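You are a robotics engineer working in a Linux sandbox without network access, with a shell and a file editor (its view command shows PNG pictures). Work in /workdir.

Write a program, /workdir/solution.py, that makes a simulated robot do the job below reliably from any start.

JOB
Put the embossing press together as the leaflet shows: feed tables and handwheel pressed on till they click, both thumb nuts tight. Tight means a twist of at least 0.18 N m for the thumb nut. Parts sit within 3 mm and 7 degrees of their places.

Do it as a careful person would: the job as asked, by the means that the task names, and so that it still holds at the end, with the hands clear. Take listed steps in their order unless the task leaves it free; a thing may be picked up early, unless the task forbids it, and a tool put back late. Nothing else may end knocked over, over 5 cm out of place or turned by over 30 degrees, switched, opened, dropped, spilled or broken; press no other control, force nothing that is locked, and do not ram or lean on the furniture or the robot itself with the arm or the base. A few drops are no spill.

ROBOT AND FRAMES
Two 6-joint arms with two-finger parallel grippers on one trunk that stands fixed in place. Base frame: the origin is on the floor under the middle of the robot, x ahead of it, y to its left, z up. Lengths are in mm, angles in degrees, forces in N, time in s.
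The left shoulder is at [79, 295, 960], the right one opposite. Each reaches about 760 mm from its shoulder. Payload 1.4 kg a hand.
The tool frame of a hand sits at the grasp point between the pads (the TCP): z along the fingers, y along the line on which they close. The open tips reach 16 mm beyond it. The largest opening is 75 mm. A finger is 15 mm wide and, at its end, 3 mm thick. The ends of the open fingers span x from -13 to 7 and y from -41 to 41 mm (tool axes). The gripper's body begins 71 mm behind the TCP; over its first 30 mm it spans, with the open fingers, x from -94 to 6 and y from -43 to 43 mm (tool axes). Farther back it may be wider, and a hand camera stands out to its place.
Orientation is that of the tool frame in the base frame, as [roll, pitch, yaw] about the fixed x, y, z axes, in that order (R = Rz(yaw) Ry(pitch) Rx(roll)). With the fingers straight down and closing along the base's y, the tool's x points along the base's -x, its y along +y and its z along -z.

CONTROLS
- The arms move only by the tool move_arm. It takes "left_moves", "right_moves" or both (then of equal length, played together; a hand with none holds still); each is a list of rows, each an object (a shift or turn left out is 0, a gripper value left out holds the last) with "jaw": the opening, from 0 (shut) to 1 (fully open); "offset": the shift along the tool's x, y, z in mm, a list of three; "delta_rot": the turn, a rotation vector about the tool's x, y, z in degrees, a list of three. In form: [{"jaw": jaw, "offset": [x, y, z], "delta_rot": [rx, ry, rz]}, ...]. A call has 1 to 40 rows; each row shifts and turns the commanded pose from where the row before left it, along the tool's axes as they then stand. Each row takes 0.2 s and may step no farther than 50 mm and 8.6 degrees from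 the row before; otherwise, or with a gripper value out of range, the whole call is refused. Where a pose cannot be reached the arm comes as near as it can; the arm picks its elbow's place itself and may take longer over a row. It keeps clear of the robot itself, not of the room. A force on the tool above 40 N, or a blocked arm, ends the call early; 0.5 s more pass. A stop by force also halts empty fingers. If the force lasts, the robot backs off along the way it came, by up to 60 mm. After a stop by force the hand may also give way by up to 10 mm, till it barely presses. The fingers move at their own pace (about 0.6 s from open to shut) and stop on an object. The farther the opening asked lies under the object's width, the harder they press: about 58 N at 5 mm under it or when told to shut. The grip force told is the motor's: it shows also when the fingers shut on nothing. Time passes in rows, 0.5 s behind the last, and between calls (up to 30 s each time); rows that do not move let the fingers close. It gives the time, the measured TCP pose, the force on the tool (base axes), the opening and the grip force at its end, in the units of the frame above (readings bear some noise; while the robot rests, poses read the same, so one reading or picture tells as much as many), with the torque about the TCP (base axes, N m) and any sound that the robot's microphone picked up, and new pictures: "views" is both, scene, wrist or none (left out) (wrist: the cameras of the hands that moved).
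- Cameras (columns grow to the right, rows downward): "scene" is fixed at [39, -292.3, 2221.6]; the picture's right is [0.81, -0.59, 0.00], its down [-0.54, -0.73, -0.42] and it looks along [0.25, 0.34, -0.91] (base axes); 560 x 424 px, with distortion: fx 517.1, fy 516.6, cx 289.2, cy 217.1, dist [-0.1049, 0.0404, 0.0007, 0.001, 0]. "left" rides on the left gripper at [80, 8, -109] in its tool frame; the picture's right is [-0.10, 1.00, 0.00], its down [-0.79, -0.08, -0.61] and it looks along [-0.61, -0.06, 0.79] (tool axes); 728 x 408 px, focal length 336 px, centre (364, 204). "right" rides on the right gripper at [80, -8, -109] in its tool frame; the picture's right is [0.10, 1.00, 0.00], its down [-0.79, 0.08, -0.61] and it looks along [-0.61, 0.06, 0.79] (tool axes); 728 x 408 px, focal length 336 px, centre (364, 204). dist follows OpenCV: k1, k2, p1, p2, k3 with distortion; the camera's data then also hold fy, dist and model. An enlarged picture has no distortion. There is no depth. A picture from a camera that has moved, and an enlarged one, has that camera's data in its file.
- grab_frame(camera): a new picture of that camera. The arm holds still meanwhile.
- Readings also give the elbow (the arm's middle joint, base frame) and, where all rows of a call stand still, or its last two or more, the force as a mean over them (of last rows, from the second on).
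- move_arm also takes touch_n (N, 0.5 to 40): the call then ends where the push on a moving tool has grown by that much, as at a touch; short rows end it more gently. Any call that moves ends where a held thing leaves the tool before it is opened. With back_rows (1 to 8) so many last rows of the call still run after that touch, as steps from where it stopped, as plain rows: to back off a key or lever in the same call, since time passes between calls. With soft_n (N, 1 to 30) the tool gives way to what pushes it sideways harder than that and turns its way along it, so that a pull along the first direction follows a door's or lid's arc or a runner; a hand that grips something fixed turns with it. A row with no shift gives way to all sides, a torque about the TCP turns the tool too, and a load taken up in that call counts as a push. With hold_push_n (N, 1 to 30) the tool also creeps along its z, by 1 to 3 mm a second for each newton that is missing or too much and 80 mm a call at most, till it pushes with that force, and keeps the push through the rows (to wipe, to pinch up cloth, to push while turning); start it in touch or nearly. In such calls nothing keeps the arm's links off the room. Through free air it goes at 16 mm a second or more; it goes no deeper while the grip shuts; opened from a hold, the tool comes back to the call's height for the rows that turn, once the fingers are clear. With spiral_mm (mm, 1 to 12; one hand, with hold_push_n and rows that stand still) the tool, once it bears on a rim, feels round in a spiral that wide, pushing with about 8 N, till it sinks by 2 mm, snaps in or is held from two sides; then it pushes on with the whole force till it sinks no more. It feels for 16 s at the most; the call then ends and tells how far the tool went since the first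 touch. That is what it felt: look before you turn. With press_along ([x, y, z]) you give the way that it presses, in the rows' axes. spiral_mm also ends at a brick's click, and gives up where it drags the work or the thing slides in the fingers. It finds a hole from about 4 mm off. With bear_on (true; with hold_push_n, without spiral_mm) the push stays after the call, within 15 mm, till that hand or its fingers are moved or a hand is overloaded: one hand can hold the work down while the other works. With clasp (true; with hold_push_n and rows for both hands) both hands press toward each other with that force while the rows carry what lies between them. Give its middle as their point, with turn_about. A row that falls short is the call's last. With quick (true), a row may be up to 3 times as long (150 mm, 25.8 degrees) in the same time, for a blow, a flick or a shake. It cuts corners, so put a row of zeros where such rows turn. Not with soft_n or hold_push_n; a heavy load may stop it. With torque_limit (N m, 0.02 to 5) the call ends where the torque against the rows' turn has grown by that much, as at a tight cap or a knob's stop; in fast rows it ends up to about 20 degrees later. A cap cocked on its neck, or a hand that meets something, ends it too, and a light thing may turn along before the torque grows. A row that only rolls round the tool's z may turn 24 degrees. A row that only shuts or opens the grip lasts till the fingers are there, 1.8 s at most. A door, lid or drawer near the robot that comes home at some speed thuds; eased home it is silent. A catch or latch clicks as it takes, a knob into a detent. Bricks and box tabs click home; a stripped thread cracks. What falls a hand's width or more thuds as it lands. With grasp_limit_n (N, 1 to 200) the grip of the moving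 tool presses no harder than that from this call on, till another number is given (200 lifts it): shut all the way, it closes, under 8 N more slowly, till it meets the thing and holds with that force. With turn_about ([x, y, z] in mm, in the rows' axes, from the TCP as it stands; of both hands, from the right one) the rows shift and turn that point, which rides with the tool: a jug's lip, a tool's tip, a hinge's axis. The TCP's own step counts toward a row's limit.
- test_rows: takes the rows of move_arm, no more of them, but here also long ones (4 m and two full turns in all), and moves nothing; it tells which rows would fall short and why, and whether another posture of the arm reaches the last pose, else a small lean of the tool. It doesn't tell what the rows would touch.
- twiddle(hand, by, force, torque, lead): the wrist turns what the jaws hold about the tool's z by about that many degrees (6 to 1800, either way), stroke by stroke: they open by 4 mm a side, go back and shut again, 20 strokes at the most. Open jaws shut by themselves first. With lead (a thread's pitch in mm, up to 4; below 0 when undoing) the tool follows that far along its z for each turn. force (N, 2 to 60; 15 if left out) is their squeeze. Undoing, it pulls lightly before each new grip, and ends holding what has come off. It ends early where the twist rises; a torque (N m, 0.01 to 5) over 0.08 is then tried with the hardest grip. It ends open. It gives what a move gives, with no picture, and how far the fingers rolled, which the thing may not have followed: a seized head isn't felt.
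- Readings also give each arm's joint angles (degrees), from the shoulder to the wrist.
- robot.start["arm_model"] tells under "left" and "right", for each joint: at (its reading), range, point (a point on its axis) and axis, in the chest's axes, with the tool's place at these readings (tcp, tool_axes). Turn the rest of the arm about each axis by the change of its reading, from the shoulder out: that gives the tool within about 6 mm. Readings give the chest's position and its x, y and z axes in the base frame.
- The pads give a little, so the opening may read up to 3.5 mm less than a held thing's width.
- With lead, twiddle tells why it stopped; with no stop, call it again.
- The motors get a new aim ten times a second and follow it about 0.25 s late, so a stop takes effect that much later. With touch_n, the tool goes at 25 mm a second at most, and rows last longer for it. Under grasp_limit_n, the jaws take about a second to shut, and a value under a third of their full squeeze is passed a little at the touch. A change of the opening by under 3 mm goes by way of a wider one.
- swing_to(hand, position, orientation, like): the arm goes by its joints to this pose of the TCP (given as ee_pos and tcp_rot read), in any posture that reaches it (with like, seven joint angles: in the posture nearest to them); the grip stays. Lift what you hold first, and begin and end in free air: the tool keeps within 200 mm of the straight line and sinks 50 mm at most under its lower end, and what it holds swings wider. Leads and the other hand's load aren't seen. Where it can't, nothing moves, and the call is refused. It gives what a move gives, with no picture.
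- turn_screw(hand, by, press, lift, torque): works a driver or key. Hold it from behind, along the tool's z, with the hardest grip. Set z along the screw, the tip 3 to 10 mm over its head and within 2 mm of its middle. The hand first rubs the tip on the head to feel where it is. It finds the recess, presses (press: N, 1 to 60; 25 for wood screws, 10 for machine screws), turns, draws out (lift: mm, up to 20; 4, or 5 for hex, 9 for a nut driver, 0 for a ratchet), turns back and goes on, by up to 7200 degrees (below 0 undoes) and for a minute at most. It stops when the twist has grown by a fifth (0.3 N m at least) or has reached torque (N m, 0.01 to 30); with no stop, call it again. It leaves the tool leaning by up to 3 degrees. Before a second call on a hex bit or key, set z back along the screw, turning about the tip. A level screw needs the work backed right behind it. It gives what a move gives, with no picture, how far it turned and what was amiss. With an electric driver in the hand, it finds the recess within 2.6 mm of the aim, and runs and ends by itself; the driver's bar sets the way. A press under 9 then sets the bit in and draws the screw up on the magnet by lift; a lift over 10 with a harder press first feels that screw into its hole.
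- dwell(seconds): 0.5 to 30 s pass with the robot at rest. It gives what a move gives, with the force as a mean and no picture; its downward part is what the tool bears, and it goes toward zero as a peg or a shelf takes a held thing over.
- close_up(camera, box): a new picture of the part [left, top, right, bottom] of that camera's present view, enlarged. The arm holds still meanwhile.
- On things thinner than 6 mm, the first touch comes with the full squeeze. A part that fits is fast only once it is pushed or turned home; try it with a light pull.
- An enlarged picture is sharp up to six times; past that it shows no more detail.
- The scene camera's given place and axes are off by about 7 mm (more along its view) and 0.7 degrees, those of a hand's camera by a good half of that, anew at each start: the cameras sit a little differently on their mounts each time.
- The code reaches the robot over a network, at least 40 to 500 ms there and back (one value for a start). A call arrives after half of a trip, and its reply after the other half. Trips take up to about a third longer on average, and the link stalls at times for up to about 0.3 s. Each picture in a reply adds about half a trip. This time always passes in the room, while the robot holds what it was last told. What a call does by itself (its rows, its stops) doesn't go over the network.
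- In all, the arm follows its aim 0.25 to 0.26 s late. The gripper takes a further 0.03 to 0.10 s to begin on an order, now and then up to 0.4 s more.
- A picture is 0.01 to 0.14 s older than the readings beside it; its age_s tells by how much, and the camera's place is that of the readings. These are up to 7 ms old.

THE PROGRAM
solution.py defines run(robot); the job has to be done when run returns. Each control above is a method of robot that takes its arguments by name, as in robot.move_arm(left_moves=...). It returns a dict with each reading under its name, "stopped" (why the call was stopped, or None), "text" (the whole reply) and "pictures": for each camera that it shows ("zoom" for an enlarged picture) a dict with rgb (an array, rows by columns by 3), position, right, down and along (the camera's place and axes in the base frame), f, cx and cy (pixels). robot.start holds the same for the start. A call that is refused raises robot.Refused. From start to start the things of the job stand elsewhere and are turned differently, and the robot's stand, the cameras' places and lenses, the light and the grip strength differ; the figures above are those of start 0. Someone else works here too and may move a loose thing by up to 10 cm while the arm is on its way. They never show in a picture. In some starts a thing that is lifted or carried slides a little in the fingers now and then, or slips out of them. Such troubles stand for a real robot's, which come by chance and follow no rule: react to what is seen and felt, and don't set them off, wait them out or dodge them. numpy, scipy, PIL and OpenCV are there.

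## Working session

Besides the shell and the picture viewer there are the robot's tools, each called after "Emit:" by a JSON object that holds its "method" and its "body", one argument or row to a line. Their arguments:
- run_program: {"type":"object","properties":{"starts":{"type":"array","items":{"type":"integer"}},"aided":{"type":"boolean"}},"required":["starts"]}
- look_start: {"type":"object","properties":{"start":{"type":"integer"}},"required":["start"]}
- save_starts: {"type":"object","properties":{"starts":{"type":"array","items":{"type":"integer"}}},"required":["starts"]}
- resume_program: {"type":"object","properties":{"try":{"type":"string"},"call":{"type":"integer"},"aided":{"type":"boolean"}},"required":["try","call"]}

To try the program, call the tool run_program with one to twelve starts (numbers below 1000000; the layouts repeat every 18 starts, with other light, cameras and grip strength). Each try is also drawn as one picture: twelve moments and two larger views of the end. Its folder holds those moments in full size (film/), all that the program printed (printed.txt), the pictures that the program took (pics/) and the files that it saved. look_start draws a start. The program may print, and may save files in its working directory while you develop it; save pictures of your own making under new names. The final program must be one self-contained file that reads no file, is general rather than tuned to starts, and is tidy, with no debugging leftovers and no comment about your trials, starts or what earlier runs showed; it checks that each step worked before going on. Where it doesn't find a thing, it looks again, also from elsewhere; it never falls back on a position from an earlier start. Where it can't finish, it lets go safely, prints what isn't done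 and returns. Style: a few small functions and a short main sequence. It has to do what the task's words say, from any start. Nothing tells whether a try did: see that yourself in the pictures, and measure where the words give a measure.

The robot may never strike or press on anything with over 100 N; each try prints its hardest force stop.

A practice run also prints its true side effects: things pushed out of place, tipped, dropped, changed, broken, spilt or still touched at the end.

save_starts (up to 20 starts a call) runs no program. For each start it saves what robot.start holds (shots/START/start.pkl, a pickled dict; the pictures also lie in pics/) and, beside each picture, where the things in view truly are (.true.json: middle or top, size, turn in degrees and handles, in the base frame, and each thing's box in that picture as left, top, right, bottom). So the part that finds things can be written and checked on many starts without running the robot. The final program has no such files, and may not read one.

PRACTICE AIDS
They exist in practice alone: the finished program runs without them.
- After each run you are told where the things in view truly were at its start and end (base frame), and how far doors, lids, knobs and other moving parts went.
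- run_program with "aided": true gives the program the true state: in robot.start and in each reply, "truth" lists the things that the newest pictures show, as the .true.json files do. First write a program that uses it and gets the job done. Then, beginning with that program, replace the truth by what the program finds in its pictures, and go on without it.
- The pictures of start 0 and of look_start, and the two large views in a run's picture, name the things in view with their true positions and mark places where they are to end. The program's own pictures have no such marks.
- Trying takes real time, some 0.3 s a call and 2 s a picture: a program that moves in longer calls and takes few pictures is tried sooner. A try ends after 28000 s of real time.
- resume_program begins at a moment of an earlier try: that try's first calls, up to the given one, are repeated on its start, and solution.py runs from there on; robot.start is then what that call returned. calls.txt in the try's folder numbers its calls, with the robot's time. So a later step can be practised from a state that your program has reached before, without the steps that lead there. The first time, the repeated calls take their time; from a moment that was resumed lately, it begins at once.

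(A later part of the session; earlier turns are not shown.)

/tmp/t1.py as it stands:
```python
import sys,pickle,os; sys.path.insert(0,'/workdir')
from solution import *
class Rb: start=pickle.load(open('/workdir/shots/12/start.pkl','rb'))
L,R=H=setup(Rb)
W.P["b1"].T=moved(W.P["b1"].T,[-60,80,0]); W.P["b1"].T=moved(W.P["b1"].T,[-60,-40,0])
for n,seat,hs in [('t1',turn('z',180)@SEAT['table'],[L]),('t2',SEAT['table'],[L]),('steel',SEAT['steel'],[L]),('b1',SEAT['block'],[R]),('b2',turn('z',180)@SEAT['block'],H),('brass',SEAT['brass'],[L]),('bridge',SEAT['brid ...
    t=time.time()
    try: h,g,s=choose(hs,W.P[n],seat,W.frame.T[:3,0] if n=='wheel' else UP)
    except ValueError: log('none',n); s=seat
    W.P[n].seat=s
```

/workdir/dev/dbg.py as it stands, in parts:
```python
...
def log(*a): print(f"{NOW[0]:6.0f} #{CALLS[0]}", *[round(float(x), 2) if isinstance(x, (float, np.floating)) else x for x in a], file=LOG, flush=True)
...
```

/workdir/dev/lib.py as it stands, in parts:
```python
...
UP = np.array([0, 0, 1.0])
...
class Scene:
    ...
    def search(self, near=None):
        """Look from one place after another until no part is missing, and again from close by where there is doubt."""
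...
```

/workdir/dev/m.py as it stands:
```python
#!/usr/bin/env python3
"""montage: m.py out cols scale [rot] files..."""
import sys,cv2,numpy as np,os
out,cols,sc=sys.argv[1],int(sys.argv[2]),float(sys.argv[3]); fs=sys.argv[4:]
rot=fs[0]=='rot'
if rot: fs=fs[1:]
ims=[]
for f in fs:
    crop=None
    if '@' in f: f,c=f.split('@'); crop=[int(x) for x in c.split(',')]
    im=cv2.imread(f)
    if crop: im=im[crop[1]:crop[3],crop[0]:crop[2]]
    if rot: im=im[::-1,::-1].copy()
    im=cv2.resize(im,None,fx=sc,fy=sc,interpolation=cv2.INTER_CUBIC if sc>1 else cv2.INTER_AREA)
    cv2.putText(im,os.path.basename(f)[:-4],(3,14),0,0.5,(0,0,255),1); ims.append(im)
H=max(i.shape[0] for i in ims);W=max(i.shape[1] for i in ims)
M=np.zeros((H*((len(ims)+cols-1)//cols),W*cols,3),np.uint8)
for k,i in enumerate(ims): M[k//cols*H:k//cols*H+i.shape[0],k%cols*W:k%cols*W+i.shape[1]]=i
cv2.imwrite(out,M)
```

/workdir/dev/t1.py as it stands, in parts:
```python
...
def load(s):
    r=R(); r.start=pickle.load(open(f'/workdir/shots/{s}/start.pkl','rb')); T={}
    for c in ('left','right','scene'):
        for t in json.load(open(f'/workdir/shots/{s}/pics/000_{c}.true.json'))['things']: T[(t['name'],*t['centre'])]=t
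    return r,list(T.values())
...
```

```bash
cd /workdir; grep -n -B14 -A3 "held up" runs/018_start8/log.txt | cut -c1-220; grep -hE "sight wheel" runs/018_*/log.txt | cut -c1-170; for s in 0 4 5 6 8; do grep -B2 "SEATED nut" runs/018_start$s/log.txt | grep sight | cut -c1-150; done; grep -h "PICK nut" runs/018_*/log.txt | cut -c1-170
```

```text
563-  1250 #589       f 1 None tq [0.04, 0.29, 0.41] z 873.63 roll -64.55 lag [-1.4 -9.5 -2.1 -0.5  0.1 -8.1] w 25.7
564-  1251 #590       f 1 None tq [0.2, -0.21, 0.43] z 873.54 roll -64.07 lag [-1.4 -9.7 -2.  -0.5  0.1 -8.4] w 25.7
565-  1252 #591       f 2 None tq [-0.34, 0.34, 0.02] z 873.61 roll -63.99 lag [ 1.  -4.9 -2.   0.8 -0.7 -5.7] w 25.7
566-  1254 #592       f 0 44 tq [-0.07, 0.08, -0.04] z 872.91 roll -63.94 lag [-1.2 -5.7 -1.5  0.5 -0.  -5.6] w 43.6
567-  1257 #593       f 8 None tq [0.04, -0.06, 0.03] z 902.48 roll -63.92 lag [ 1.5 -3.  -1.2  1.  -0.5 -5.5] w 43.6
568-  1257 #594 locate frame 5 0.5 1079 moved [ 0.6  1.4 -1.1  0.3 -0.2 -0.3] true[434.0, 5.0, 814.0] y-45.0 t0 err[-15.3   6.    2.5] o175_l_frame 0.4s
569-  1257 #594   sight nut 0.71 174 merit 0.48 in seat axes [-0.5  0.6  1.  -0.5 -0.1 21.2] relerr[ 1.  -1.  -0.6] o176_s_nut
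570-  1257 #594 SEATED nut
571-  1257 #594 PICK wheel right cost 1.6 w47 tilt10 skew0 from [ 366.3 -189.4  789.7  -91.4    5.8] to [471.4 -43.7 795.8 -46.    2.3] SEAT
572-  1273 #599     land right [ 0.3  0.2  2.   0.  -0.2 -0.1]
573-  1273 #600 locate wheel 18 0.67 188 moved [ 7.7 -3.5 -2.5 -1.  -2.  -0.5] true[390.0, -195.0, 790.0] y180.0 t90 err[-16.    2.   -2.8] o177_l_wheel 0.2s
574-  1276 #601     land right [ 1.   1.1  1.4  0.4 -0.2 -0.2]
575-  1278 #602    held width 46.8 grip [ 1.8  0.  -1.2  0.   0.   0. ] q [  6.7  20.  130.2  17.5  -7.5  97.6]
576-  1292 #608     land right [ 0.4  2.6 17.8  0.6 -0.8  0. ]
577:  1292 #608 TROUBLE the right hand is held up | land < descend < approach < install < persist
578-  1304 #614     land right [ 0.8  0.3  2.2  0.1 -0.2  0.2]
579-  1316 #622 locate frame 25 0.61 1371 moved [ 0.9 -1.1 -1.7 -0.1 -0.5  0.8] true[434.0, 5.0, 814.0] y-45.0 t0 err[-14.5   4.9   0.7] o178_l_frame 1.0s
580-  1316 #622    have wheel [ 296.9 -101.9  789.2   14.     0. ]
  1425 #883   sight wheel 0.59 18 merit 0.34 in seat axes [-0.3  0.2 -0.4  0.  -0.1 -0.1] relerr[ 1.6 -0.1 -2.2] o256_s_wheel
  1990 #1117   sight wheel 0.64 24 merit 0.38 in seat axes [-0.2 -0.  -0.3  0.   0.   0. ] relerr[ 0.6 -0.  -2.3] o301_s_wheel
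  1497 #773   sight wheel 0.23 19 merit 0.02 in seat axes [ 2.8 -0.1 -0.2  0.  -0.1 -0. ] relerr[ 3.6  0.  -2.2] o221_s_wheel
  1119 #611   sight wheel 0.0 0 merit 0 in seat axes [-0.  0.  0. -0.  0.  0.] relerr[ 0.1 -0.1 -2.1] o188_s_wheel
  1356 #645   sight wheel 0.92 16 merit 0.83 in seat axes [-0.5  0.  -0.6  0.  -0.2 -0.1] relerr[ 0.7 -1.7 -2.2] o183_s_wheel
  1005 #654   sight nut 0.77 174 merit 0.48 in seat axes [ 0.9  0.2  0.8  0.5 -0.2 -2.8] relerr[ 1.7  2.3 -0.6] o190_s_nut
  1319 #806   sight nut 0.82 167 merit 0.67 in seat axes [ 0.9 -0.3  0.5  0.2 -0.7 18.4] relerr[ 2.   0.9 -1.2] o233_s_nut
  1047 #563   sight nut 0.71 167 merit 0.46 in seat axes [ 0.7 -0.3  0.4 -0.4 -1.3 20.9] relerr[ 0.6  0.  -1.5] o160_s_nut
  1326 #674   sight nut 0.79 174 merit 0.62 in seat axes [ 0.5 -0.5  0.9 -0.1  0.5 -4. ] relerr[ 0.9 -1.  -1.1] o189_s_nut
  1045 #580   sight nut 0.74 167 merit 0.56 in seat axes [-1.7  0.7  1.1 -0.1 -0.4 -2. ] relerr[-0.8  0.6 -0.7] o177_s_nut
  1337 #692   sight nut 0.78 174 merit 0.62 in seat axes [-0.2  0.3 -0.1 -0.3  0.5 21.1] relerr[-0.6  1.  -2.1] o205_s_nut
   717 #407   sight nut 0.78 167 merit 0.46 in seat axes [ 0.7 -0.2  0.3 -0.4 -1.1 -1.8] relerr[-1.   0.4 -1.6] o127_s_nut
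  1022 #546   sight nut 0.82 174 merit 0.64 in seat axes [ 0.4 -0.2  0.7 -0.8  0.1 18.4] relerr[ 0.1 -0.4 -1.2] o166_s_nut
   913 #454   sight nut 0.63 167 merit 0.43 in seat axes [ 1.   0.3  0.9 -0.2  0.8 22.5] relerr[ 2.   0.8 -1.2] o141_s_nut
  1257 #594   sight nut 0.71 174 merit 0.48 in seat axes [-0.5  0.6  1.  -0.5 -0.1 21.2] relerr[ 1.  -1.  -0.6] o176_s_nut
   636 #435 PICK nut right cost 0.8 w27 tilt0 skew0 from [ 384.   -46.4  776.1 -178.1    1.7] to [396.2  29.3 860.  -45.6   1.7] SEAT
  1005 #654 PICK nut right cost 3.9 w27 tilt20 skew0 from [ 494.2 -186.8  772.1   94.1   30.7] to [342.8 117.7 863.3 164.2   1.8] SEAT
  1020 #663 PICK nut right cost 1.7 w27 tilt10 skew0 from [ 499.9 -192.4  770.6  -80.     5.7] to [345.1 118.2 863.7 -15.7   1.2] SEAT
   582 #335 PICK nut right cost 0.7 w27 tilt0 skew0 from [ 401.4 -418.3  769.   160.3    0.3] to [386.   -1.1 862.4 -45.    0.6] SEAT
   692 #401 PICK nut right cost 0.6 w27 tilt0 skew0 from [ 337.7 -230.6  774.9 -165.1    0. ] to [385.9  -0.8 862.4 -44.9   0.2] SEAT
  1047 #563 PICK nut right cost 1.2 w27 tilt0 skew0 from [ 265.1 -274.5  769.2   15.1    2.2] to [436.7 -89.7 862.8 134.9   0.6] SEAT
   729 #449 PICK nut left cost 0.8 w27 tilt0 skew0 from [276.2 -21.7 769.2 -15.1   0.4] to [425.4  36.8 865.3  52.7   0.8] SEAT
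  1045 #580 PICK nut left cost 1.1 w27 tilt0 skew0 from [360.3 -72.4 775.3  96.7   0.6] to [ 406.4  135.6  862.4 -127.2    0.8] SEAT
   444 #291 PICK nut right cost 2.0 w27 tilt0 skew0 from [ 402.  -300.6  769.1   10.5    0.5] to [363.6  55.6 863.  137.9   1. ] SEAT
   717 #407 PICK nut right cost 4.3 w27 tilt10 skew0 from [ 330.9 -188.6  775.2   70.5    1.5] to [453.7  11.1 865.4 138.    1. ] SEAT
   621 #343 PICK nut right cost 1.0 w27 tilt0 skew0 from [ 325.7 -102.9  776.1   61.5    1.9] to [376.8  32.5 864.7 135.4   2.1] SEAT
   913 #454 PICK nut right cost 1.8 w27 tilt20 skew0 from [ 297.3 -232.1  775.6  -47.5   18. ] to [462.7 -20.3 864.  134.8   0.6] SEAT
   936 #463 PICK nut right cost 1.5 w27 tilt10 skew0 from [ 298.5 -231.1  775.7  -16.8    2.6] to [466.5 -17.4 859.7 135.5   1.9] SEAT
```

```bash
cd /workdir; cat dev/t4.py; grep -n -B16 -A2 "does not go in" runs/018_start4/log.txt | grep -v "  f " | head -50 | cut -c1-200
```

```text
"""offline: whole plan on true layouts"""
from t2 import layout
from t1 import *
def sim(s,rng,flip=False):
    H,B,F,P=layout(s,rng); r,_=load(s); sc=Scene(r); sc.board.T=B; sc.frame.T=F; sc.loose=P; t=time.time()
    sc.rests=[(SHAPES['rest'],B@shift(75,-195))]
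    out=[f'{s:2d} {F[:2,3].round()} d{frame_discomfort(F):.1f}']
    for kind,_,_,seats in STEPS:
        m,path=plan_carry(sc) if kind in('table','steel') else (None,None)
        if m:
            sc.frame.T=m.goal; out.append(f'CARRY {m.hand.side[0]}{m.grasp.tilt} c{m.cost:.1f} {m.goal[:2,3].round()} y{np.degrees(np.arctan2(m.goal[1,0],m.goal[0,0])):.0f} d{frame_discomfort(m.goal):.1f} room{clearance(SHAPES["frame"],m.goal,sc.things(sc.frame)+sc.rests,45):.0f} h{path[0][2,3]-F[2,3]:.0f} ({time.time()-t:.0f}s)')
        for i in range(7):
            free=[x for x in seats if all(apart(x,p.seat)[0]>5 for p in sc.seated)]
            if not free: break
            try: m=choose(sc,kind,free)
            except Trouble as e: out.append('FAIL '+kind); sc.seat([p for p in sc.loose if p.kind==kind][0],free[0]); continue
            out.append(f'{kind[:2]}{">" if m.seat is None else " "}{m.hand.side[0]}{m.cost:.0f}')
            if m.seat is None: m.part.T=moved(lying(m.part.shape,turn('z',np.degrees(np.arctan2(m.goal[1,0],m.goal[0,0]))),766),[*m.goal[:2,3],0]) if abs(m.goal[2,2])>.9 else m.goal
            else: sc.seat(m.part,m.seat)
    print('|'.join(out),round(time.time()-t),flush=True)
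for s in map(int,sys.argv[1:]): sim(s,np.random.default_rng(s))
314-   655 #379     land right [-0.2  0.  -0.5 -0.1 -0.1  0. ]
315-   655 #380 locate frame 5 0.67 297 moved [-0.3  0.2 -0.5 -0.2  0.1  0.1] true[412.0, -44.0, 814.0] y-75.0 t0 err[-2.1 -0.7  0.4] o118_l_frame 0.3s
316-   655 #380   gauge nut grip moved [ 0.   0.  -0.   0.3  3.2 -0.1] in seat axes [-1.5 -0.9 14.7  1.8 -2.4 -0. ] relerr[2.5 0.7 0.9] w 26.0
318-   658 #381     height 11.67
319-   658 #381     height 11.67
323-   662 #384     land right [ 0.5  0.   0.3  0.1 -0.1  0.1]
324-   662 #385 locate frame 5 0.68 295 moved [-0.2 -0.1  0.5  0.  -0.  -0.1] true[412.0, -44.0, 814.0] y-75.0 t0 err[-2.3 -0.8  0.9] o119_l_frame 0.3s
325-   662 #385   gauge nut grip moved [ 0.2 -0.1 -0.2  0.1  0.1 -0. ] in seat axes [ 0.  -0.1 12.8  0.1 -0.2 -0. ] relerr[2.8 0.8 0.9] w 26.0
327-   664 #386     height 11.81
328-   664 #386     height 11.81
330:   665 #387 TROUBLE the nut does not go in | peck < <genexpr> < <genexpr> < fit_nut < install < persist
331-   679 #393     land right [ 1.5  0.4  1.9  0.2 -0.6 -0.1]
332-   692 #401 locate frame 25 0.71 1148 moved [ 2.6 -1.   0.4 -0.4 -0.8  0.2] true[412.0, -44.0, 814.0] y-75.0 t0 err[ 0.2 -1.7  1.6] o120_l_frame 0.6s
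--
748-  1412 #737   gauge wheel grip moved [-1.9  0.3  0.6 -0.1 -3.5  0.7] in seat axes [15.7  0.2  1.3 -0.3 -3.2 -0.3] relerr[ 3.6 -0.9 -1.8] w 46.2
749-  1417 #740     land right [-1.8 -0.4 -0.6 -0.2  0.3  0.1]
750-  1417 #741 locate frame 5 0.63 282 moved [ 0.1  0.4 -0.3 -0.  -0.1 -0.1] true[412.0, -44.0, 814.0] y-76.0 t0 err[-4.1 -1.4 -0.9] o203_l_frame 0.4s
751-  1417 #741   gauge wheel grip moved [ 0.1 -0.   0.5  0.1  1.1 -0.6] in seat axes [14.8  1.8  2.8  0.4  1.2  0.6] relerr[ 3.4 -0.5 -1.3] w 46.2
752-  1420 #742     height 12.96
753-  1420 #742     height 12.96
754-  1425 #746     land right [-0.2  0.4  0.9 -0.1 -0.  -0.1]
755-  1425 #747 locate frame 5 0.59 265 moved [-0.1  0.1  0.6  0.1  0.   0.2] true[412.0, -44.0, 814.0] y-76.0 t0 err[-4.2 -1.3 -0.4] o204_l_frame 0.4s
756-  1425 #747   gauge wheel grip moved [ 1.2 -0.2 -0.5  0.1  2.2 -0.4] in seat axes [14.  -0.2 -3.   0.1  2.2  0.3] relerr[ 1.9 -1.4 -1. ] w 46.2
757-  1428 #748     height 11.73
758-  1428 #748     height 11.73
759-  1433 #752     land right [-0.1  0.4  0.7 -0.   0.1 -0.1]
760-  1433 #753 locate frame 5 0.61 271 moved [ 0.2 -0.3 -0.3 -0.1  0.  -0.2] true[412.0, -43.0, 814.0] y-76.0 t0 err[-4.  -2.6 -0.7] o205_l_frame 0.4s
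761-  1433 #753   gauge wheel grip moved [ 1.  -0.1 -0.8  0.   0.9  0.3] in seat axes [13.8  0.2  0.5  0.1  0.9 -0. ] relerr[-0.2 -0.5 -0.5] w 46.2
762-  1436 #754     height 10.43
763-  1436 #754     height 10.43
764:  1437 #755 TROUBLE the wheel does not go in | peck < fit_wheel < install < persist
765-  1448 #761     land right [ 0.9  0.7  1.1 -0.1 -0.3  0.1]
766-  1461 #769 locate frame 25 0.7 1174 moved [ 3.7  0.6  2.   0.4 -0.1  0.2] true[412.0, -43.0, 814.0] y-76.0 t0 err[-0.4 -2.1  1.3] o206_l_frame 1.0s
--
844-  1591 #859   gauge wheel grip moved [-0.  -0.   0.   0.  -0.2 -0.2] in seat axes [14.7  0.4  5.   0.3 -0.2  0.2] relerr[ 0.9 -1.2  0.9] w 46.8
845-  1596 #862     land right [ 0.2  0.4  0.1  0.2  0.1 -0. ]
846-  1596 #863 locate frame 5 0.63 257 moved [ 0.5 -0.3  0.3 -0.2 -0.1 -0. ] true[412.0, -43.0, 814.0] y-76.0 t0 err[-4.4 -2.2 -0.1] o235_l_frame 0.4s
847-  1596 #863   gauge wheel grip moved [ 0.3  0.1 -0.2 -0.   0.2  0.1] in seat axes [14.3 -0.5  2.   0.   0.2 -0. ] relerr[ 0.6 -1.2  0.9] w 46.8
848-  1599 #864     height 10.31
849-  1599 #864     height 10.31
850-  1601 #866     land right [ 0.  -0.8 -0.3 -0.1  0.1  0.2]
851-  1601 #867 locate frame 5 0.66 237 moved [-0.4 -0.  -0.2  0.1  0.1 -0. ] true[412.0, -43.0, 814.0] y-76.0 t0 err[-4.8 -2.2 -0.4] o236_l_frame 0.5s
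852-  1601 #867   gauge wheel grip moved [-0.1 -0.   0.2 -0.   0.2 -0. ] in seat axes [13.9  0.6 -1.9  0.3  0.2 -0.1] relerr[ 0.9 -1.2  1. ] w 46.8
853-  1604 #868     height 10.09
854-  1604 #868     height 10.09
855-  1610 #872     land right [-0.4 -0.5 -0.6 -0.1  0.2  0. ]
856-  1610 #873 locate frame 5 0.65 242 moved [0.1 0.4 0.1 0.  0.1 0. ] true[412.0, -43.0, 814.0] y-76.0 t0 err[-4.7 -1.8 -0.3] o237_l_frame 0.5s
857-  1610 #873   gauge wheel grip moved [-0.4 -0.1  0.2 -0.  -0.6 -0.2] in seat axes [14.9  0.2  0.2  0.3 -0.6  0.1] relerr[ 1.  -1.3  0.2] w 46.8
858-  1612 #874     height 10.59
859-  1612 #874     height 10.59
```

```bash
cd /workdir; awk '/#463 PICK/,/#594 SEATED/' runs/018_start8/log.txt | grep -vE "locate|height" | cut -c1-150 | sed -n '1,62p'; cd runs/018_start4; python3 ../../dev/m.py ../../dev/a.png 2 1 o116_l_frame.jpg o119_l_frame.jpg o122_l_frame.jpg o123_l_frame.jpg
```

```text
   936 #463 PICK nut right cost 1.5 w27 tilt10 skew0 from [ 298.5 -231.1  775.7  -16.8    2.6] to [466.5 -17.4 859.7 135.5   1.9] SEAT
   945 #467     land right [ 1.3  0.1  2.2  0.  -0.4  0.1]
   945 #468 recognise nut [ 297.  -231.6  775.7] -> 0.64 167 [ 297.  -231.6  775.6   12.2    4.6] true[317.0, -234.0, 774.0] y58.0 t0 err[-20.    2.4 
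   949 #469     land right [ 0.1  0.9  0.6  0.3 -0.1  0.2]
   951 #470    held width 26.1 grip [ 0.1  0.  -0.7  0.   0.   0. ] q [  8.4  32.2 115.   42.8  -3.5  24.8]
   965 #475     land right [ 0.2  0.9  5.1  0.4 -0.3 -0.1]
   965 #476   gauge nut grip moved [-0.   0.   0.1  0.2 -0.4  0.6] in seat axes [-2.3  1.2 14.9 -0.5  0.2  0.4] relerr[1.5 0.2 0.5] w 26.1
   968 #477       f 4 None tq [-0.01, 0.05, -0.05] z 887.56 roll -93.31 lag [ 2.6 -0.8  7.4  0.3 -1.3  0.1] w 26.1
   970 #478       f 5 None tq [0.0, 0.07, -0.03] z 889.41 roll -93.19 lag [ 1.9 -1.   4.8  0.2 -0.7  0.2] w 26.1
   972 #479       f 4 None tq [-0.04, 0.01, -0.04] z 886.13 roll -93.24 lag [ 0.7 -0.5 -2.4  0.1  0.2  0.1] w 26.1
   972 #479     land right [ 0.5 -0.5  0.2 -0.2 -0.1 -0. ]
   972 #480   gauge nut grip moved [ 0.  -0.  -0.   0.2 -0.1  0.4] in seat axes [ 0.2 -0.3 14.6  0.4  0.4 -0.4] relerr[1.2 0.3 0.1] w 26.1
   975 #481       f 6 None tq [0.11, 0.12, 0.04] z 878.62 roll -93.57 lag [ -3.4  -1.9 -17.3  -1.4   1.4   0.3] w 26.1
   977 #482    !! right hand out of reach, approached as far as the arm can: row 4 (row 4: joint 6 at its end (1 is at the shoulder); short by 3.0 mm 
   977 #482       f 26 None tq [-0.29, 0.35, -0.96] z 878.87 roll -112.54 lag [0. 0. 0. 0. 0. 0.] w 26.7
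   978 #483       f 2 None tq [-0.22, 0.2, -0.96] z 879.75 roll -113.01 lag [ 3.7  2.6 17.1  0.8 -1.8 -0.4] w 26.7
   979 #484       f 2 None tq [-0.26, 0.54, -0.72] z 878.58 roll -113.39 lag [-0.5  1.5  3.  -0.2 -0.4 -1. ] w 26.8
   981 #485       f 0 44 tq [0.03, -0.06, -0.03] z 877.47 roll -116.68 lag [ 0.6 -1.1  4.1  0.8 -0.7 -4.4] w 43.8
   983 #486       f 5 None tq [0.26, -0.48, 0.08] z 878.44 roll -98.83 lag [-8.3 -8.9 -4.9 -0.5  2.5 -5.2] w 43.8
   983 #487   sight nut 0.64 164 merit 0.43 in seat axes [ 0.2  0.7  6.9 -0.3  0.4 -0.3] relerr[ 2.1  0.7 -0.7] o150_s_nut
   986 #488       f 6 None tq [0.08, -0.05, 0.03] z 881.83 roll -89.17 lag [ 4.3 -0.9  7.8  1.8 -1.5 -5.5] w 43.8
   989 #489       f 0 0 tq [-0.07, 0.02, 0.04] z 886.45 roll -89.1 lag [-2.1 -5.   2.7  0.6  0.  -5.4] w 27.6
   995 #490       f 24 None tq [0.05, 0.0, 0.07] z 884.53 roll 83.65 lag [ -5.2  -2.2 -10.2  -0.2   1.6  -5.2] w 27.6
   996 #491       f 0 44 tq [0.02, -0.04, 0.05] z 880.59 roll 83.72 lag [-0.9  0.2 -5.9  0.6  0.4 -5.3] w 44.5
  1002 #492       f 23 None tq [0.01, -0.12, -0.03] z 880.53 roll -89.37 lag [ 0.7 -1.7 -1.7  1.  -0.2 -4.8] w 44.5
  1002 #493   sight nut 0.68 174 merit 0.6 in seat axes [0.  0.6 6.4 0.6 0.3 7.9] relerr[ 2.   0.8 -0.4] o152_s_nut
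  1005 #494       f 3 None tq [-0.02, 0.01, -0.06] z 878.8 roll -95.75 lag [ 1.8 -2.4  8.3  1.4 -1.3 -4.9] w 44.5
  1007 #495       f 0 0 tq [0.02, 0.03, -0.02] z 879.04 roll -95.8 lag [ 0.8 -3.9  7.9  1.2 -0.7 -5.1] w 27.5
  1013 #496       f 25 None tq [0.12, -0.13, 0.08] z 877.12 roll 85.25 lag [-2.  -1.1 -5.   0.5  0.4 -5.3] w 27.6
  1016 #497       f 0 44 tq [0.02, 0.0, 0.01] z 878.72 roll 85.34 lag [-3.5 -0.7 -6.7  0.3  0.8 -5.1] w 44.4
  1022 #498       f 24 None tq [0.04, -0.16, -0.03] z 878.08 roll -95.59 lag [ 0.2 -3.2 -1.9  0.6  0.  -4.8] w 44.4
  1022 #499   sight nut 0.69 167 merit 0.56 in seat axes [ 0.2  0.5  6.2 -0.2  0.6 10.8] relerr[ 2.1  1.2 -0.4] o154_s_nut
  1024 #500       f 4 None tq [0.01, 0.03, 0.04] z 877.68 roll -87.16 lag [ 4.5 -2.9  8.7  1.2 -1.9 -5.7] w 44.4
  1027 #501       f 0 0 tq [-0.07, 0.04, 0.04] z 879.87 roll -86.97 lag [-0.3 -5.1  6.1  0.7 -0.5 -5.5] w 27.3
  1033 #502       f 24 None tq [0.1, -0.04, 0.05] z 878.03 roll 85.89 lag [-0.8 -2.2 -6.4  0.2  0.1 -5.3] w 27.0
  1036 #503       f 0 44 tq [0.01, -0.01, 0.05] z 879.49 roll 85.8 lag [-2.1 -1.6 -7.9  0.1  0.3 -5.3] w 44.1
  1041 #504       f 23 None tq [0.02, -0.06, -0.03] z 878.1 roll -87.02 lag [ 2.1 -0.7 -2.4  1.3 -0.5 -4.7] w 44.1
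  1041 #505   sight nut 0.66 167 merit 0.55 in seat axes [ 0.1  0.5  5.5  0.3 -0.  21.6] relerr[ 2.   0.7 -0.3] o156_s_nut
  1044 #506       f 4 None tq [0.01, -0.03, -0.02] z 878.04 roll -94.26 lag [ 2.8 -2.1 -2.6  1.2 -0.5 -4.7] w 44.1
  1046 #507       f 0 0 tq [-0.01, -0.08, -0.01] z 874.16 roll -94.82 lag [ 0.7 -3.6  1.3  1.  -0.6 -5.2] w 26.6
  1053 #508       f 26 None tq [0.13, -0.05, 0.07] z 873.23 roll 94.07 lag [ 1.8  1.3 -1.5  1.1 -0.6 -5.2] w 26.4
  1054 #509       f 0 44 tq [0.03, -0.02, 0.03] z 873.55 roll 94.11 lag [ 2.  -1.1 -1.8  1.1 -0.6 -5.4] w 43.4
  1060 #510       f 25 None tq [0.04, -0.05, -0.04] z 877.42 roll -94.22 lag [ 2.1 -2.7 -2.   1.2 -0.4 -4.7] w 43.4
  1060 #511   sight nut 0.67 174 merit 0.57 in seat axes [ 0.   0.6  4.8  0.1  0.7 16.4] relerr[ 0.4  0.8 -1. ] o158_s_nut
  1063 #512       f 2 None tq [0.01, 0.01, 0.02] z 873.99 roll -94.0 lag [ 4.5 -1.8 12.4  1.9 -2.3 -5.1] w 43.4
  1066 #513       f 0 0 tq [-0.12, 0.06, -0.01] z 881.32 roll -94.08 lag [ 3.  -2.4  4.8  1.3 -1.4 -5.2] w 27.2
  1072 #514       f 25 None tq [0.04, 0.02, 0.06] z 879.21 roll 93.74 lag [ 3.6  0.3 -7.6  0.9 -0.5 -5.8] w 27.1
  1074 #515       f 0 44 tq [-0.01, 0.08, 0.03] z 879.11 roll 94.05 lag [ 3.4  0.2 -7.5  0.9 -0.5 -5.5] w 44.0
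  1080 #516       f 25 None tq [-0.02, -0.07, -0.06] z 875.44 roll -94.38 lag [ 1.5 -2.9 -0.1  1.  -0.5 -4.8] w 44.0
  1080 #517   sight nut 0.65 174 merit 0.53 in seat axes [0.  0.6 4.4 0.1 0.4 9.4] relerr[ 0.5  0.6 -0.3] o160_s_nut
  1082 #518       f 2 None tq [-0.04, 0.01, 0.01] z 875.23 roll -94.29 lag [ 4.  -2.  10.3  1.9 -1.9 -5.7] w 44.0
  1084 #519       f 0 0 tq [-0.12, 0.09, 0.01] z 879.01 roll -93.96 lag [ 2.7 -2.   6.3  1.5 -1.3 -5.3] w 27.5
  1091 #520       f 25 None tq [0.01, -0.02, 0.02] z 877.28 roll 93.88 lag [ 4.7 -0.1 -5.   0.9 -1.1 -5.8] w 27.4
  1092 #521       f 0 44 tq [-0.04, 0.04, 0.06] z 874.31 roll 93.96 lag [ 3.9 -0.1 -2.   1.  -1.2 -5.6] w 44.5
  1098 #522       f 25 None tq [0.06, -0.02, -0.03] z 877.11 roll -93.98 lag [ 2.3 -3.2 -1.2  1.1 -0.6 -4.6] w 44.5
  1098 #523   sight nut 0.66 174 merit 0.53 in seat axes [0.  0.6 3.9 0.2 0.7 6.6] relerr[ 0.5  0.8 -0.9] o162_s_nut
  1100 #524       f 2 None tq [0.04, 0.07, -0.01] z 874.78 roll -94.36 lag [ 4.5 -1.5 10.   1.6 -2.2 -4.8] w 44.5
  1103 #525       f 0 0 tq [0.02, 0.08, 0.0] z 878.73 roll -94.61 lag [ 3.  -2.4  5.9  1.4 -1.6 -5.1] w 27.6
  1109 #526       f 26 None tq [0.06, -0.05, 0.06] z 876.67 roll 94.32 lag [ 4.  -0.3 -4.9  1.  -1.  -5.3] w 27.6
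  1111 #527       f 0 44 tq [-0.01, 0.0, -0.01] z 875.05 roll 94.26 lag [ 1.9 -1.6 -3.4  0.7 -0.6 -5.4] w 44.4
  1117 #528       f 25 None tq [0.0, -0.01, -0.02] z 877.33 roll -94.06 lag [ 3.4 -3.  -2.   1.3 -0.7 -4.8] w 44.4
  1117 #529   sight nut 0.65 167 merit 0.54 in seat axes [ 0.   0.6  3.4 -0.4  0.6  0.7] relerr[ 0.5  0.8 -0.4] o164_s_nut[ WARN:0@0.014] global loadsave.cpp:275 findDecoder imread_('o122_l_frame.jpg'): can't open/read file: check file path/integrity
Traceback (most recent call last):
  File "/workdir/runs/018_start4/../../dev/m.py", line 14, in <module>
    im=cv2.resize(im,None,fx=sc,fy=sc,interpolation=cv2.INTER_CUBIC if sc>1 else cv2.INTER_AREA)
cv2.error: OpenCV(4.12.0) /io/opencv/modules/imgproc/src/resize.cpp:4208: error: (-215:Assertion failed) !ssize.empty() in function 'resize'
```

View /workdir/dev/a.png

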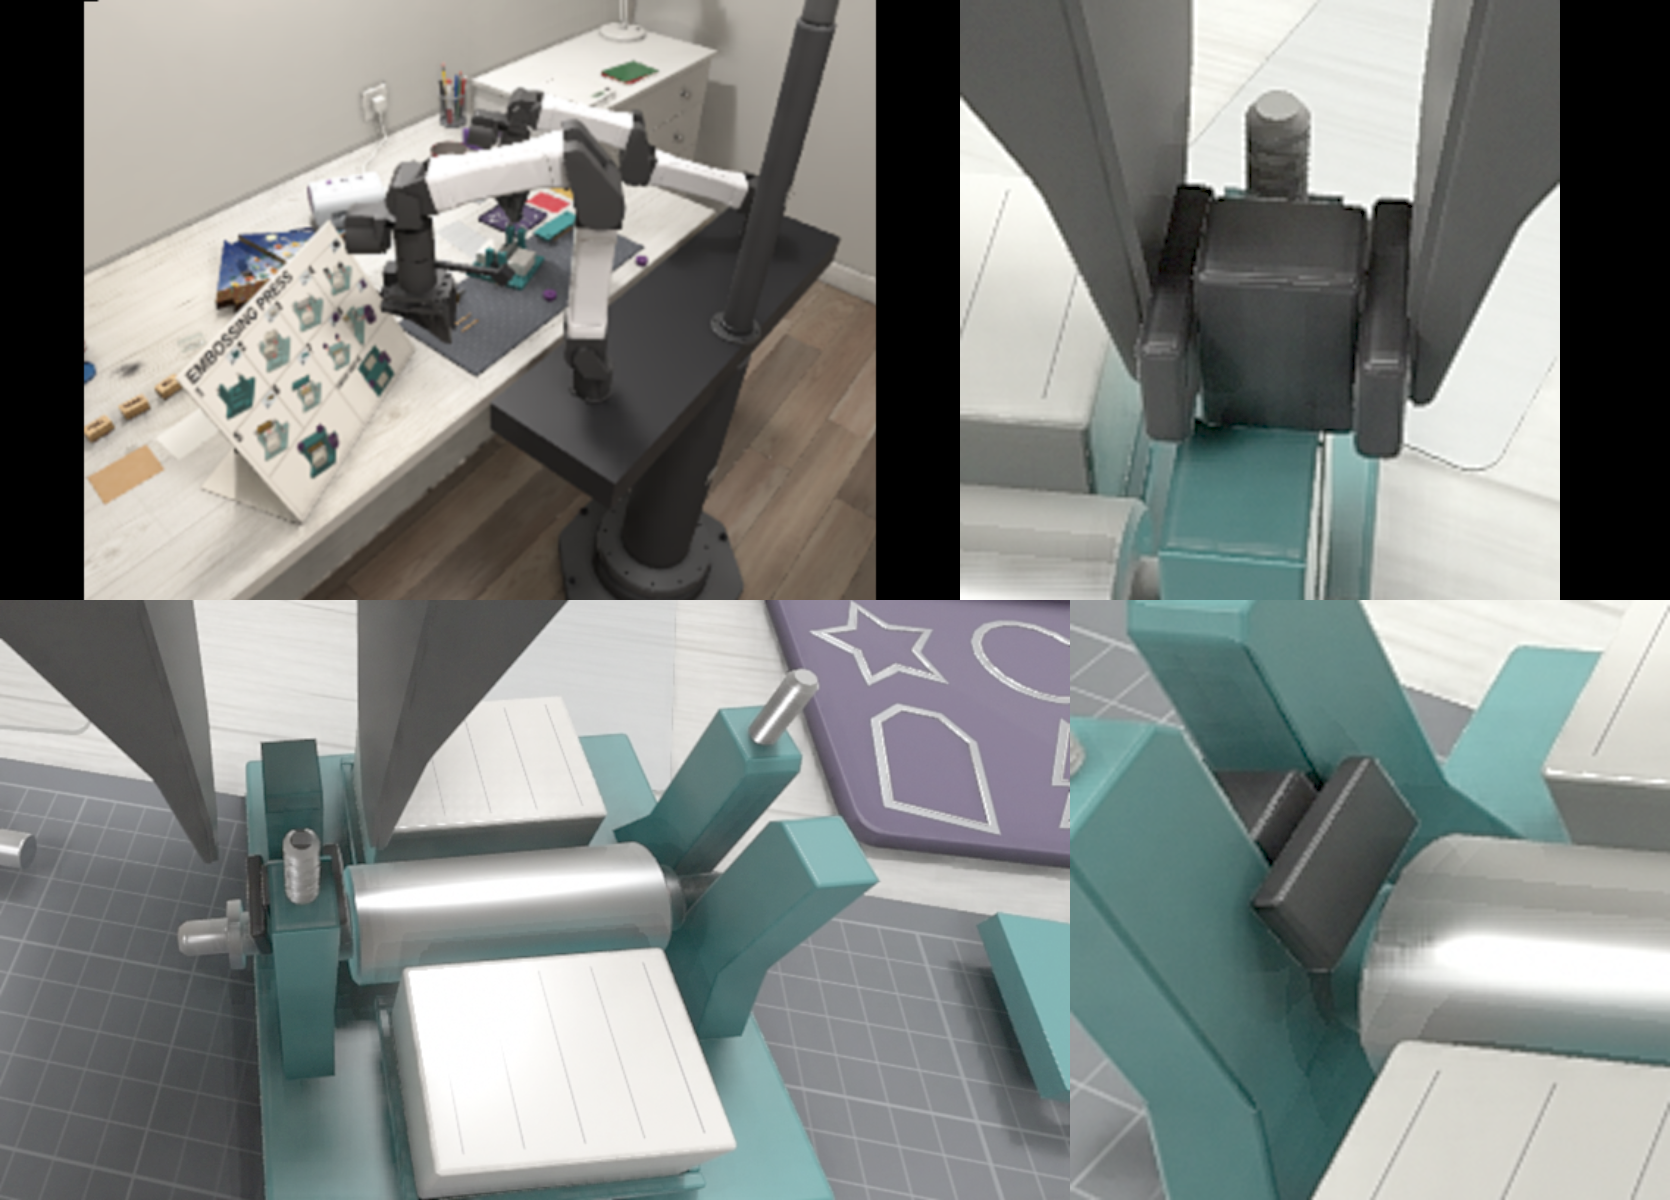

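```bash
cd /workdir/runs/018_start4; ls o11[0-9]*.jpg o12[0-6]*.jpg; python3 ../../dev/m.py ../../dev/a.png 2 1 o116_l_frame.jpg o119_l_frame.jpg o124_l_frame.jpg o125_l_frame.jpg; grep "gauge nut" log.txt | cut -c1-160
```

```text
o110_r_nut.jpg
o111_l_frame.jpg
o112_l_frame.jpg
o113_l_frame.jpg
o114_l_frame.jpg
o115_l_frame.jpg
o116_l_frame.jpg
o117_l_frame.jpg
o118_l_frame.jpg
o119_l_frame.jpg
o120_l_frame.jpg
o121_l_nut.jpg
o122_r_nut.jpg
o123_l_frame.jpg
o124_l_frame.jpg
o125_l_frame.jpg
o126_l_frame.jpg
   612 #349   gauge nut grip moved [ 1.   0.  -0.1 -0.   2.4 -0.3] in seat axes [ 1.2  0.4 21.1  0.9 -2.   0.5] relerr[ 1.4 -0.3  0.3] w 26.1
   615 #351   gauge nut grip moved [ 0.1  0.  -0.2  0.1  0.1 -0.2] in seat axes [-0.  -0.  13.8  0.1 -0.2  0.1] relerr[ 1.5  0.  -0.2] w 26.1
   620 #355   gauge nut grip moved [ 0.1 -0.  -0.2  0.2  2.5 -0.4] in seat axes [ 1.1  0.6 11.6  1.2 -1.9  0.4] relerr[ 2.3 -0.2  0.8] w 26.1
   627 #360   gauge nut grip moved [ 0.2 -0.  -0.2  0.1  1.7 -0.3] in seat axes [-0.3 -0.9 13.3  1.  -1.6  0.6] relerr[ 2.5 -0.1  0.4] w 26.0
   636 #366   gauge nut grip moved [ 0.1 -0.  -0.1 -0.   0.2 -0.3] in seat axes [ 1.1 -1.8 12.7 -0.1 -0.1  0.3] relerr[2.2 0.5 0.8] w 26.0
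   641 #370   gauge nut grip moved [ 0.  -0.  -0.   0.1  0.1 -0.1] in seat axes [-0.1  0.9 14.8 -0.1 -0.1 -0.1] relerr[2.4 0.7 0.9] w 26.0
   648 #375   gauge nut grip moved [-0.1 -0.   0.1 -0.  -0.  -0.1] in seat axes [ 1.9  1.4 13.9  0.1 -0.   0.1] relerr[2.3 0.7 1.1] w 26.0
   655 #380   gauge nut grip moved [ 0.   0.  -0.   0.3  3.2 -0.1] in seat axes [-1.5 -0.9 14.7  1.8 -2.4 -0. ] relerr[2.5 0.7 0.9] w 26.0
   662 #385   gauge nut grip moved [ 0.2 -0.1 -0.2  0.1  0.1 -0. ] in seat axes [ 0.  -0.1 12.8  0.1 -0.2 -0. ] relerr[2.8 0.8 0.9] w 26.0
   717 #414   gauge nut grip moved [ 1.4  0.  -0.2 -0.1 -0.5 -0.2] in seat axes [ 3.2  1.2 22.9  0.1 -0.1  0.3] relerr[ 2.  -0.2 -0.1] w 25.9
   720 #416   gauge nut grip moved [ 0.1 -0.  -0.1  0.  -0.2 -0.3] in seat axes [ 0.3  0.6 12.8  0.1 -0.   0.4] relerr[ 1.5 -0.3 -0.1] w 25.9
   728 #422   gauge nut grip moved [ 0.1 -0.  -0.2  0.2  2.5 -0.3] in seat axes [-0.1 -0.2 12.8  1.5 -2.   0.3] relerr[ 1.4 -0.2  0.9] w 25.9
   731 #424   gauge nut grip moved [ 0.1  0.  -0.1  0.1  0.2 -0.2] in seat axes [ 1.2  0.2 14.2  0.2 -0.2  0.2] relerr[2.6 0.3 0.3] w 25.9
   740 #430   gauge nut grip moved [ 0.1 -0.  -0.2  0.1  2.7 -0.4] in seat axes [-1.2 -0.9 14.   1.4 -2.3  0.2] relerr[ 2.4 -0.4  1.1] w 25.9
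   748 #436   gauge nut grip moved [ 0.  -0.  -0.   0.1  0.  -0.3] in seat axes [ 0.5  0.2 16.   0.3  0.   0.5] relerr[2.  0.2 1. ] w 25.9
   750 #438   gauge nut grip moved [ 0.  -0.  -0.   0.   0.1 -0.2] in seat axes [ 0.3 -0.5 14.3  0.3  0.1  0.5] relerr[2.1 0.6 0.4] w 25.9
   759 #444   gauge nut grip moved [-0.   0.  -0.   0.1  0.1 -0.1] in seat axes [-0.2  1.2 13.7  0.2 -0.1  0. ] relerr[2.  0.2 0.8] w 25.9
   766 #449   gauge nut grip moved [ 0.  -0.  -0.  -0.  -0.2 -0.2] in seat axes [ 1.6  1.  13.7 -0.1 -0.1  0.1] relerr[2.  0.4 0.8] w 25.9
   771 #453   gauge nut grip moved [-0.5  0.   0.6  0.1 -0.1  0. ] in seat axes [-2.3 -2.2 11.9  0.1  0.4 -0.2] relerr[ 1.8  0.2 -0.1] w 26.0
   774 #455   gauge nut grip moved [-0.2  0.   0.2  0.  -0.2  0.1] in seat axes [-2.3 -0.9 14.5 -0.1  0.3 -0.2] relerr[ 1.3 -0.3 -0.4] w 26.0
   782 #461   gauge nut grip moved [ 0.1 -0.  -0.1 -0.  -0.1  0. ] in seat axes [-0.3  0.8 14.   0.   0.1  0.2] relerr[ 1.8 -0.3  0.1] w 26.0
  1074 #576   gauge nut grip moved [ 1.7 -0.  -0.1 -0.4  0.1  0.2] in seat axes [-1.4  1.2 24.  -0.7 -0.6  0. ] relerr[ 1.7 -0.9  0.2] w 25.9
  1079 #579   gauge nut grip moved [ 0.3 -0.  -0.4 -0.3  0.1  0.4] in seat axes [ 0.3  0.4 13.9 -0.3  0.  -0.1] relerr[ 1.7 -0.5 -0.1] w 25.9
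  1087 #585   gauge nut grip moved [ 0.1  0.  -0.1  0.1  2.9  0.2] in seat axes [ 1.7  0.2 11.   1.5 -2.4 -0.3] relerr[ 2.2 -0.4  0.1] w 25.8
```

View /workdir/dev/a.png

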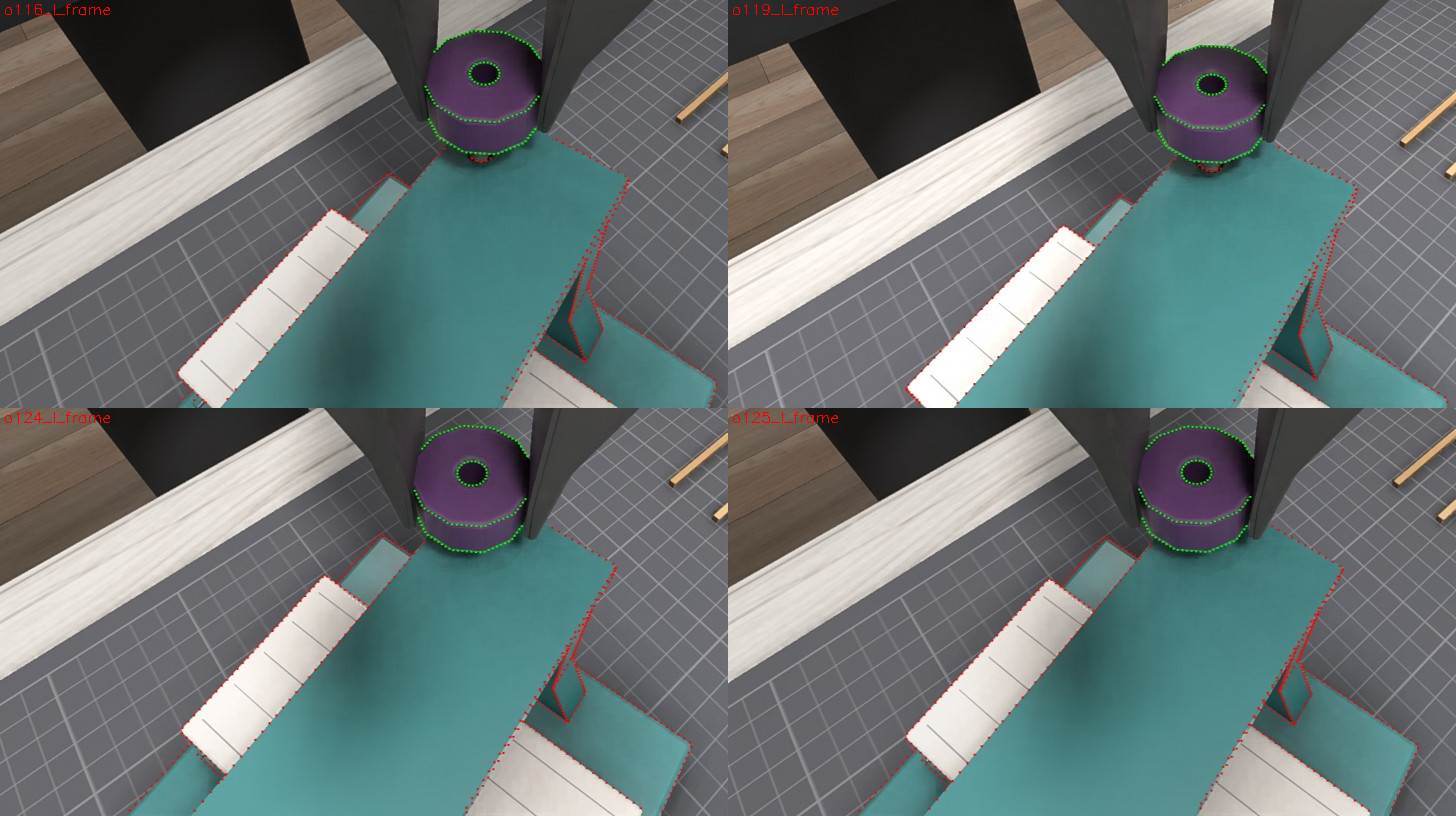

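```bash
cd /workdir/dev; cat > n1.py <<'P'
from t6 import *
for d in sorted(glob.glob(f'/workdir/runs/{sys.argv[1]}_start*')):
    L=open(d+'/log.txt').read().splitlines(); rows=[]; last=None; g=None
    for l in L:
        m=re.search(r'(o\d+_l_frame)',l)
        if m: last=m.group(1)
        if 'gauge nut' in l: g=(last,np.array(re.search(r'seat axes \[(.*?)\]',l).group(1).split(),float))
        elif ' height ' in l and g: rows.append((*g,float(l.split()[-1]))); g=None
        m=re.search(r'(o\d+_s_nut)',l)
        if m and rows:
            e=pickle.load(open(f'{d}/{m.group(1)}.pkl','rb')); stud=min((np.array(t['centre']) for t in e['truth']['nut']),key=lambda c:np.linalg.norm(c-e['items'][0][:3,3]))
            for name,seat,h in rows:
                p=pickle.load(open(f'{d}/{name}.pkl','rb')); n=p['items'][1]; F=p['items'][0]
                t=min(p['truth']['nut'],key=lambda t:np.linalg.norm(t['centre']-n[:3,3])); c=np.array(t['centre'])
                y=p['tool'][:3,1]; A=np.array([np.cross(UP,y),y])
                meas=A@(F[:3,:3]@np.r_[seat[:2],0]); tr=A@np.r_[(c-stud)[:2],0]
                print(d[-7:],name,'meas',meas.round(1),'true',tr.round(1),'err',(meas-tr).round(1),'z',seat[2],c[2]-861,'tilt',t['tilt'],'->',h,'IN' if h<7.2 else '', 'frame moved',np.array(e['truth']['frame'][0]['centre'])-p['truth']['frame'][0]['centre'])
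            rows=[]
P
python3 n1.py 018
```

```text
_start0 o164_l_frame meas [ 0.6 -0.1] true [-0.7 -0.7] err [1.3 0.6] z 15.0 14.0 tilt 2 -> 5.91 IN frame moved [0. 0. 0.]
_start0 o197_l_frame meas [ 0.3 -0.3] true [-0.3 -1. ] err [0.6 0.7] z 13.6 13.0 tilt 2 -> 5.35 IN frame moved [0. 1. 0.]
_start4 o112_l_frame meas [0. 0.] true [-0.7 -0.7] err [0.7 0.7] z 13.8 12.0 tilt 3 -> 11.78  frame moved [0. 0. 0.]
_start4 o113_l_frame meas [1.3 0. ] true [-0.  -1.4] err [1.3 1.4] z 11.6 9.0 tilt 1 -> 7.21  frame moved [0. 0. 0.]
_start4 o114_l_frame meas [-0.7  0.6] true [-2.1 -0.7] err [1.4 1.3] z 13.3 11.0 tilt 1 -> 11.68  frame moved [0. 0. 0.]
_start4 o115_l_frame meas [0.1 2.1] true [-1.4  1.4] err [1.5 0.7] z 12.7 10.0 tilt 3 -> 11.43  frame moved [0. 0. 0.]
_start4 o116_l_frame meas [ 0.3 -0.8] true [-1.5 -1.4] err [1.8 0.5] z 14.8 12.0 tilt 3 -> 11.79  frame moved [0. 0. 0.]
_start4 o117_l_frame meas [ 2.3 -0.3] true [ 0.7 -0.7] err [1.7 0.4] z 13.9 11.0 tilt 3 -> 7.62  frame moved [0. 0. 0.]
_start4 o118_l_frame meas [-1.7  0.1] true [-3.6 -0.6] err [1.8 0.7] z 14.7 12.0 tilt 0 -> 11.67  frame moved [0. 0. 0.]
_start4 o119_l_frame meas [-0.   0.1] true [-2.1 -0.6] err [2.1 0.7] z 12.8 10.0 tilt 3 -> 11.81  frame moved [0. 0. 0.]
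_start4 o124_l_frame meas [ 0.6 -0.4] true [-0.  -1.4] err [0.6 1. ] z 12.8 11.0 tilt 3 -> 7.34  frame moved [0. 0. 0.]
_start4 o126_l_frame meas [1.1 0.4] true [-0.7 -0.7] err [1.9 1.1] z 14.2 12.0 tilt 3 -> 7.83  frame moved [0. 0. 0.]
_start4 o127_l_frame meas [-1.5  0.2] true [-2.9 -1.3] err [1.4 1.6] z 14.0 11.0 tilt 0 -> 10.88  frame moved [0. 0. 0.]
_start4 o129_l_frame meas [0.  0.6] true [-1.4  0. ] err [1.4 0.5] z 14.3 12.0 tilt 3 -> 11.89  frame moved [0. 0. 0.]
_start4 o130_l_frame meas [ 0.4 -1.2] true [-0.8 -2.1] err [1.2 0.9] z 13.7 11.0 tilt 3 -> 11.04  frame moved [0. 0. 0.]
_start4 o131_l_frame meas [ 1.9 -0.1] true [ 0.7 -0.7] err [1.2 0.6] z 13.7 11.0 tilt 3 -> 7.97  frame moved [0. 0. 0.]
_start4 o133_l_frame meas [-2.5 -0.3] true [-2.9 -1.3] err [0.4 1. ] z 14.5 13.0 tilt 0 -> 11.17  frame moved [0. 0. 0.]
_start4 o134_l_frame meas [ 0.1 -0.8] true [-0.8 -2.1] err [0.9 1.2] z 14.0 12.0 tilt 0 -> 7.01 IN frame moved [0. 0. 0.]
_start4 o164_l_frame meas [ 0.5 -0.2] true [-0.7 -0.7] err [1.2 0.5] z 13.9 12.0 tilt 3 -> 7.38  frame moved [0. 0. 0.]
_start4 o165_l_frame meas [1.6 0.7] true [0. 0.] err [1.6 0.7] z 11.0 9.0 tilt 0 -> 7.1 IN frame moved [0. 0. 0.]
_start5 o148_l_frame meas [ 0.8 -0.6] true [0. 0.] err [ 0.8 -0.6] z 13.5 11.0 tilt 2 -> 7.87  frame moved [0. 0. 0.]
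_start5 o149_l_frame meas [2. 0.] true [0. 0.] err [2. 0.] z 13.5 11.0 tilt 0 -> 7.32  frame moved [0. 0. 0.]
_start5 o150_l_frame meas [-1.6  0.2] true [-2.8 -0.4] err [1.2 0.6] z 14.2 12.0 tilt 1 -> 11.18  frame moved [0. 0. 0.]
_start5 o153_l_frame meas [0.6 1.8] true [-1.  2.] err [ 1.6 -0.2] z 12.2 10.0 tilt 1 -> 7.11 IN frame moved [0. 0. 0.]
_start5 o181_l_frame meas [-0.2  0.7] true [0. 0.] err [-0.2  0.7] z 11.5 11.0 tilt 1 -> 5.53 IN frame moved [0. 0. 0.]
_start6 o101_l_frame meas [-0.1 -0.2] true [-0.7 -0.7] err [0.6 0.5] z 15.3 14.0 tilt 2 -> 6.57 IN frame moved [0. 0. 0.]
_start6 o131_l_frame meas [0.1 0. ] true [-0.7 -0.7] err [0.8 0.7] z 11.9 10.0 tilt 3 -> 7.38  frame moved [0. 0. 0.]
_start6 o132_l_frame meas [ 1.5 -0.2] true [ 0.7 -0.7] err [0.8 0.5] z 13.4 11.0 tilt 0 -> 6.8 IN frame moved [0. 0. 0.]
_start8 o116_l_frame meas [0.2 0. ] true [-0.7 -0.7] err [0.9 0.7] z 14.4 13.0 tilt 2 -> 10.75  frame moved [0. 0. 0.]
_start8 o117_l_frame meas [1.8 0.4] true [0. 0.] err [1.8 0.4] z 13.3 12.0 tilt 2 -> 6.97 IN frame moved [0. 0. 0.]
_start8 o148_l_frame meas [0.2 0.3] true [0.7 0.7] err [-0.5 -0.4] z 14.6 13.0 tilt 4 -> 6.93 IN frame moved [0. 0. 0.]
```

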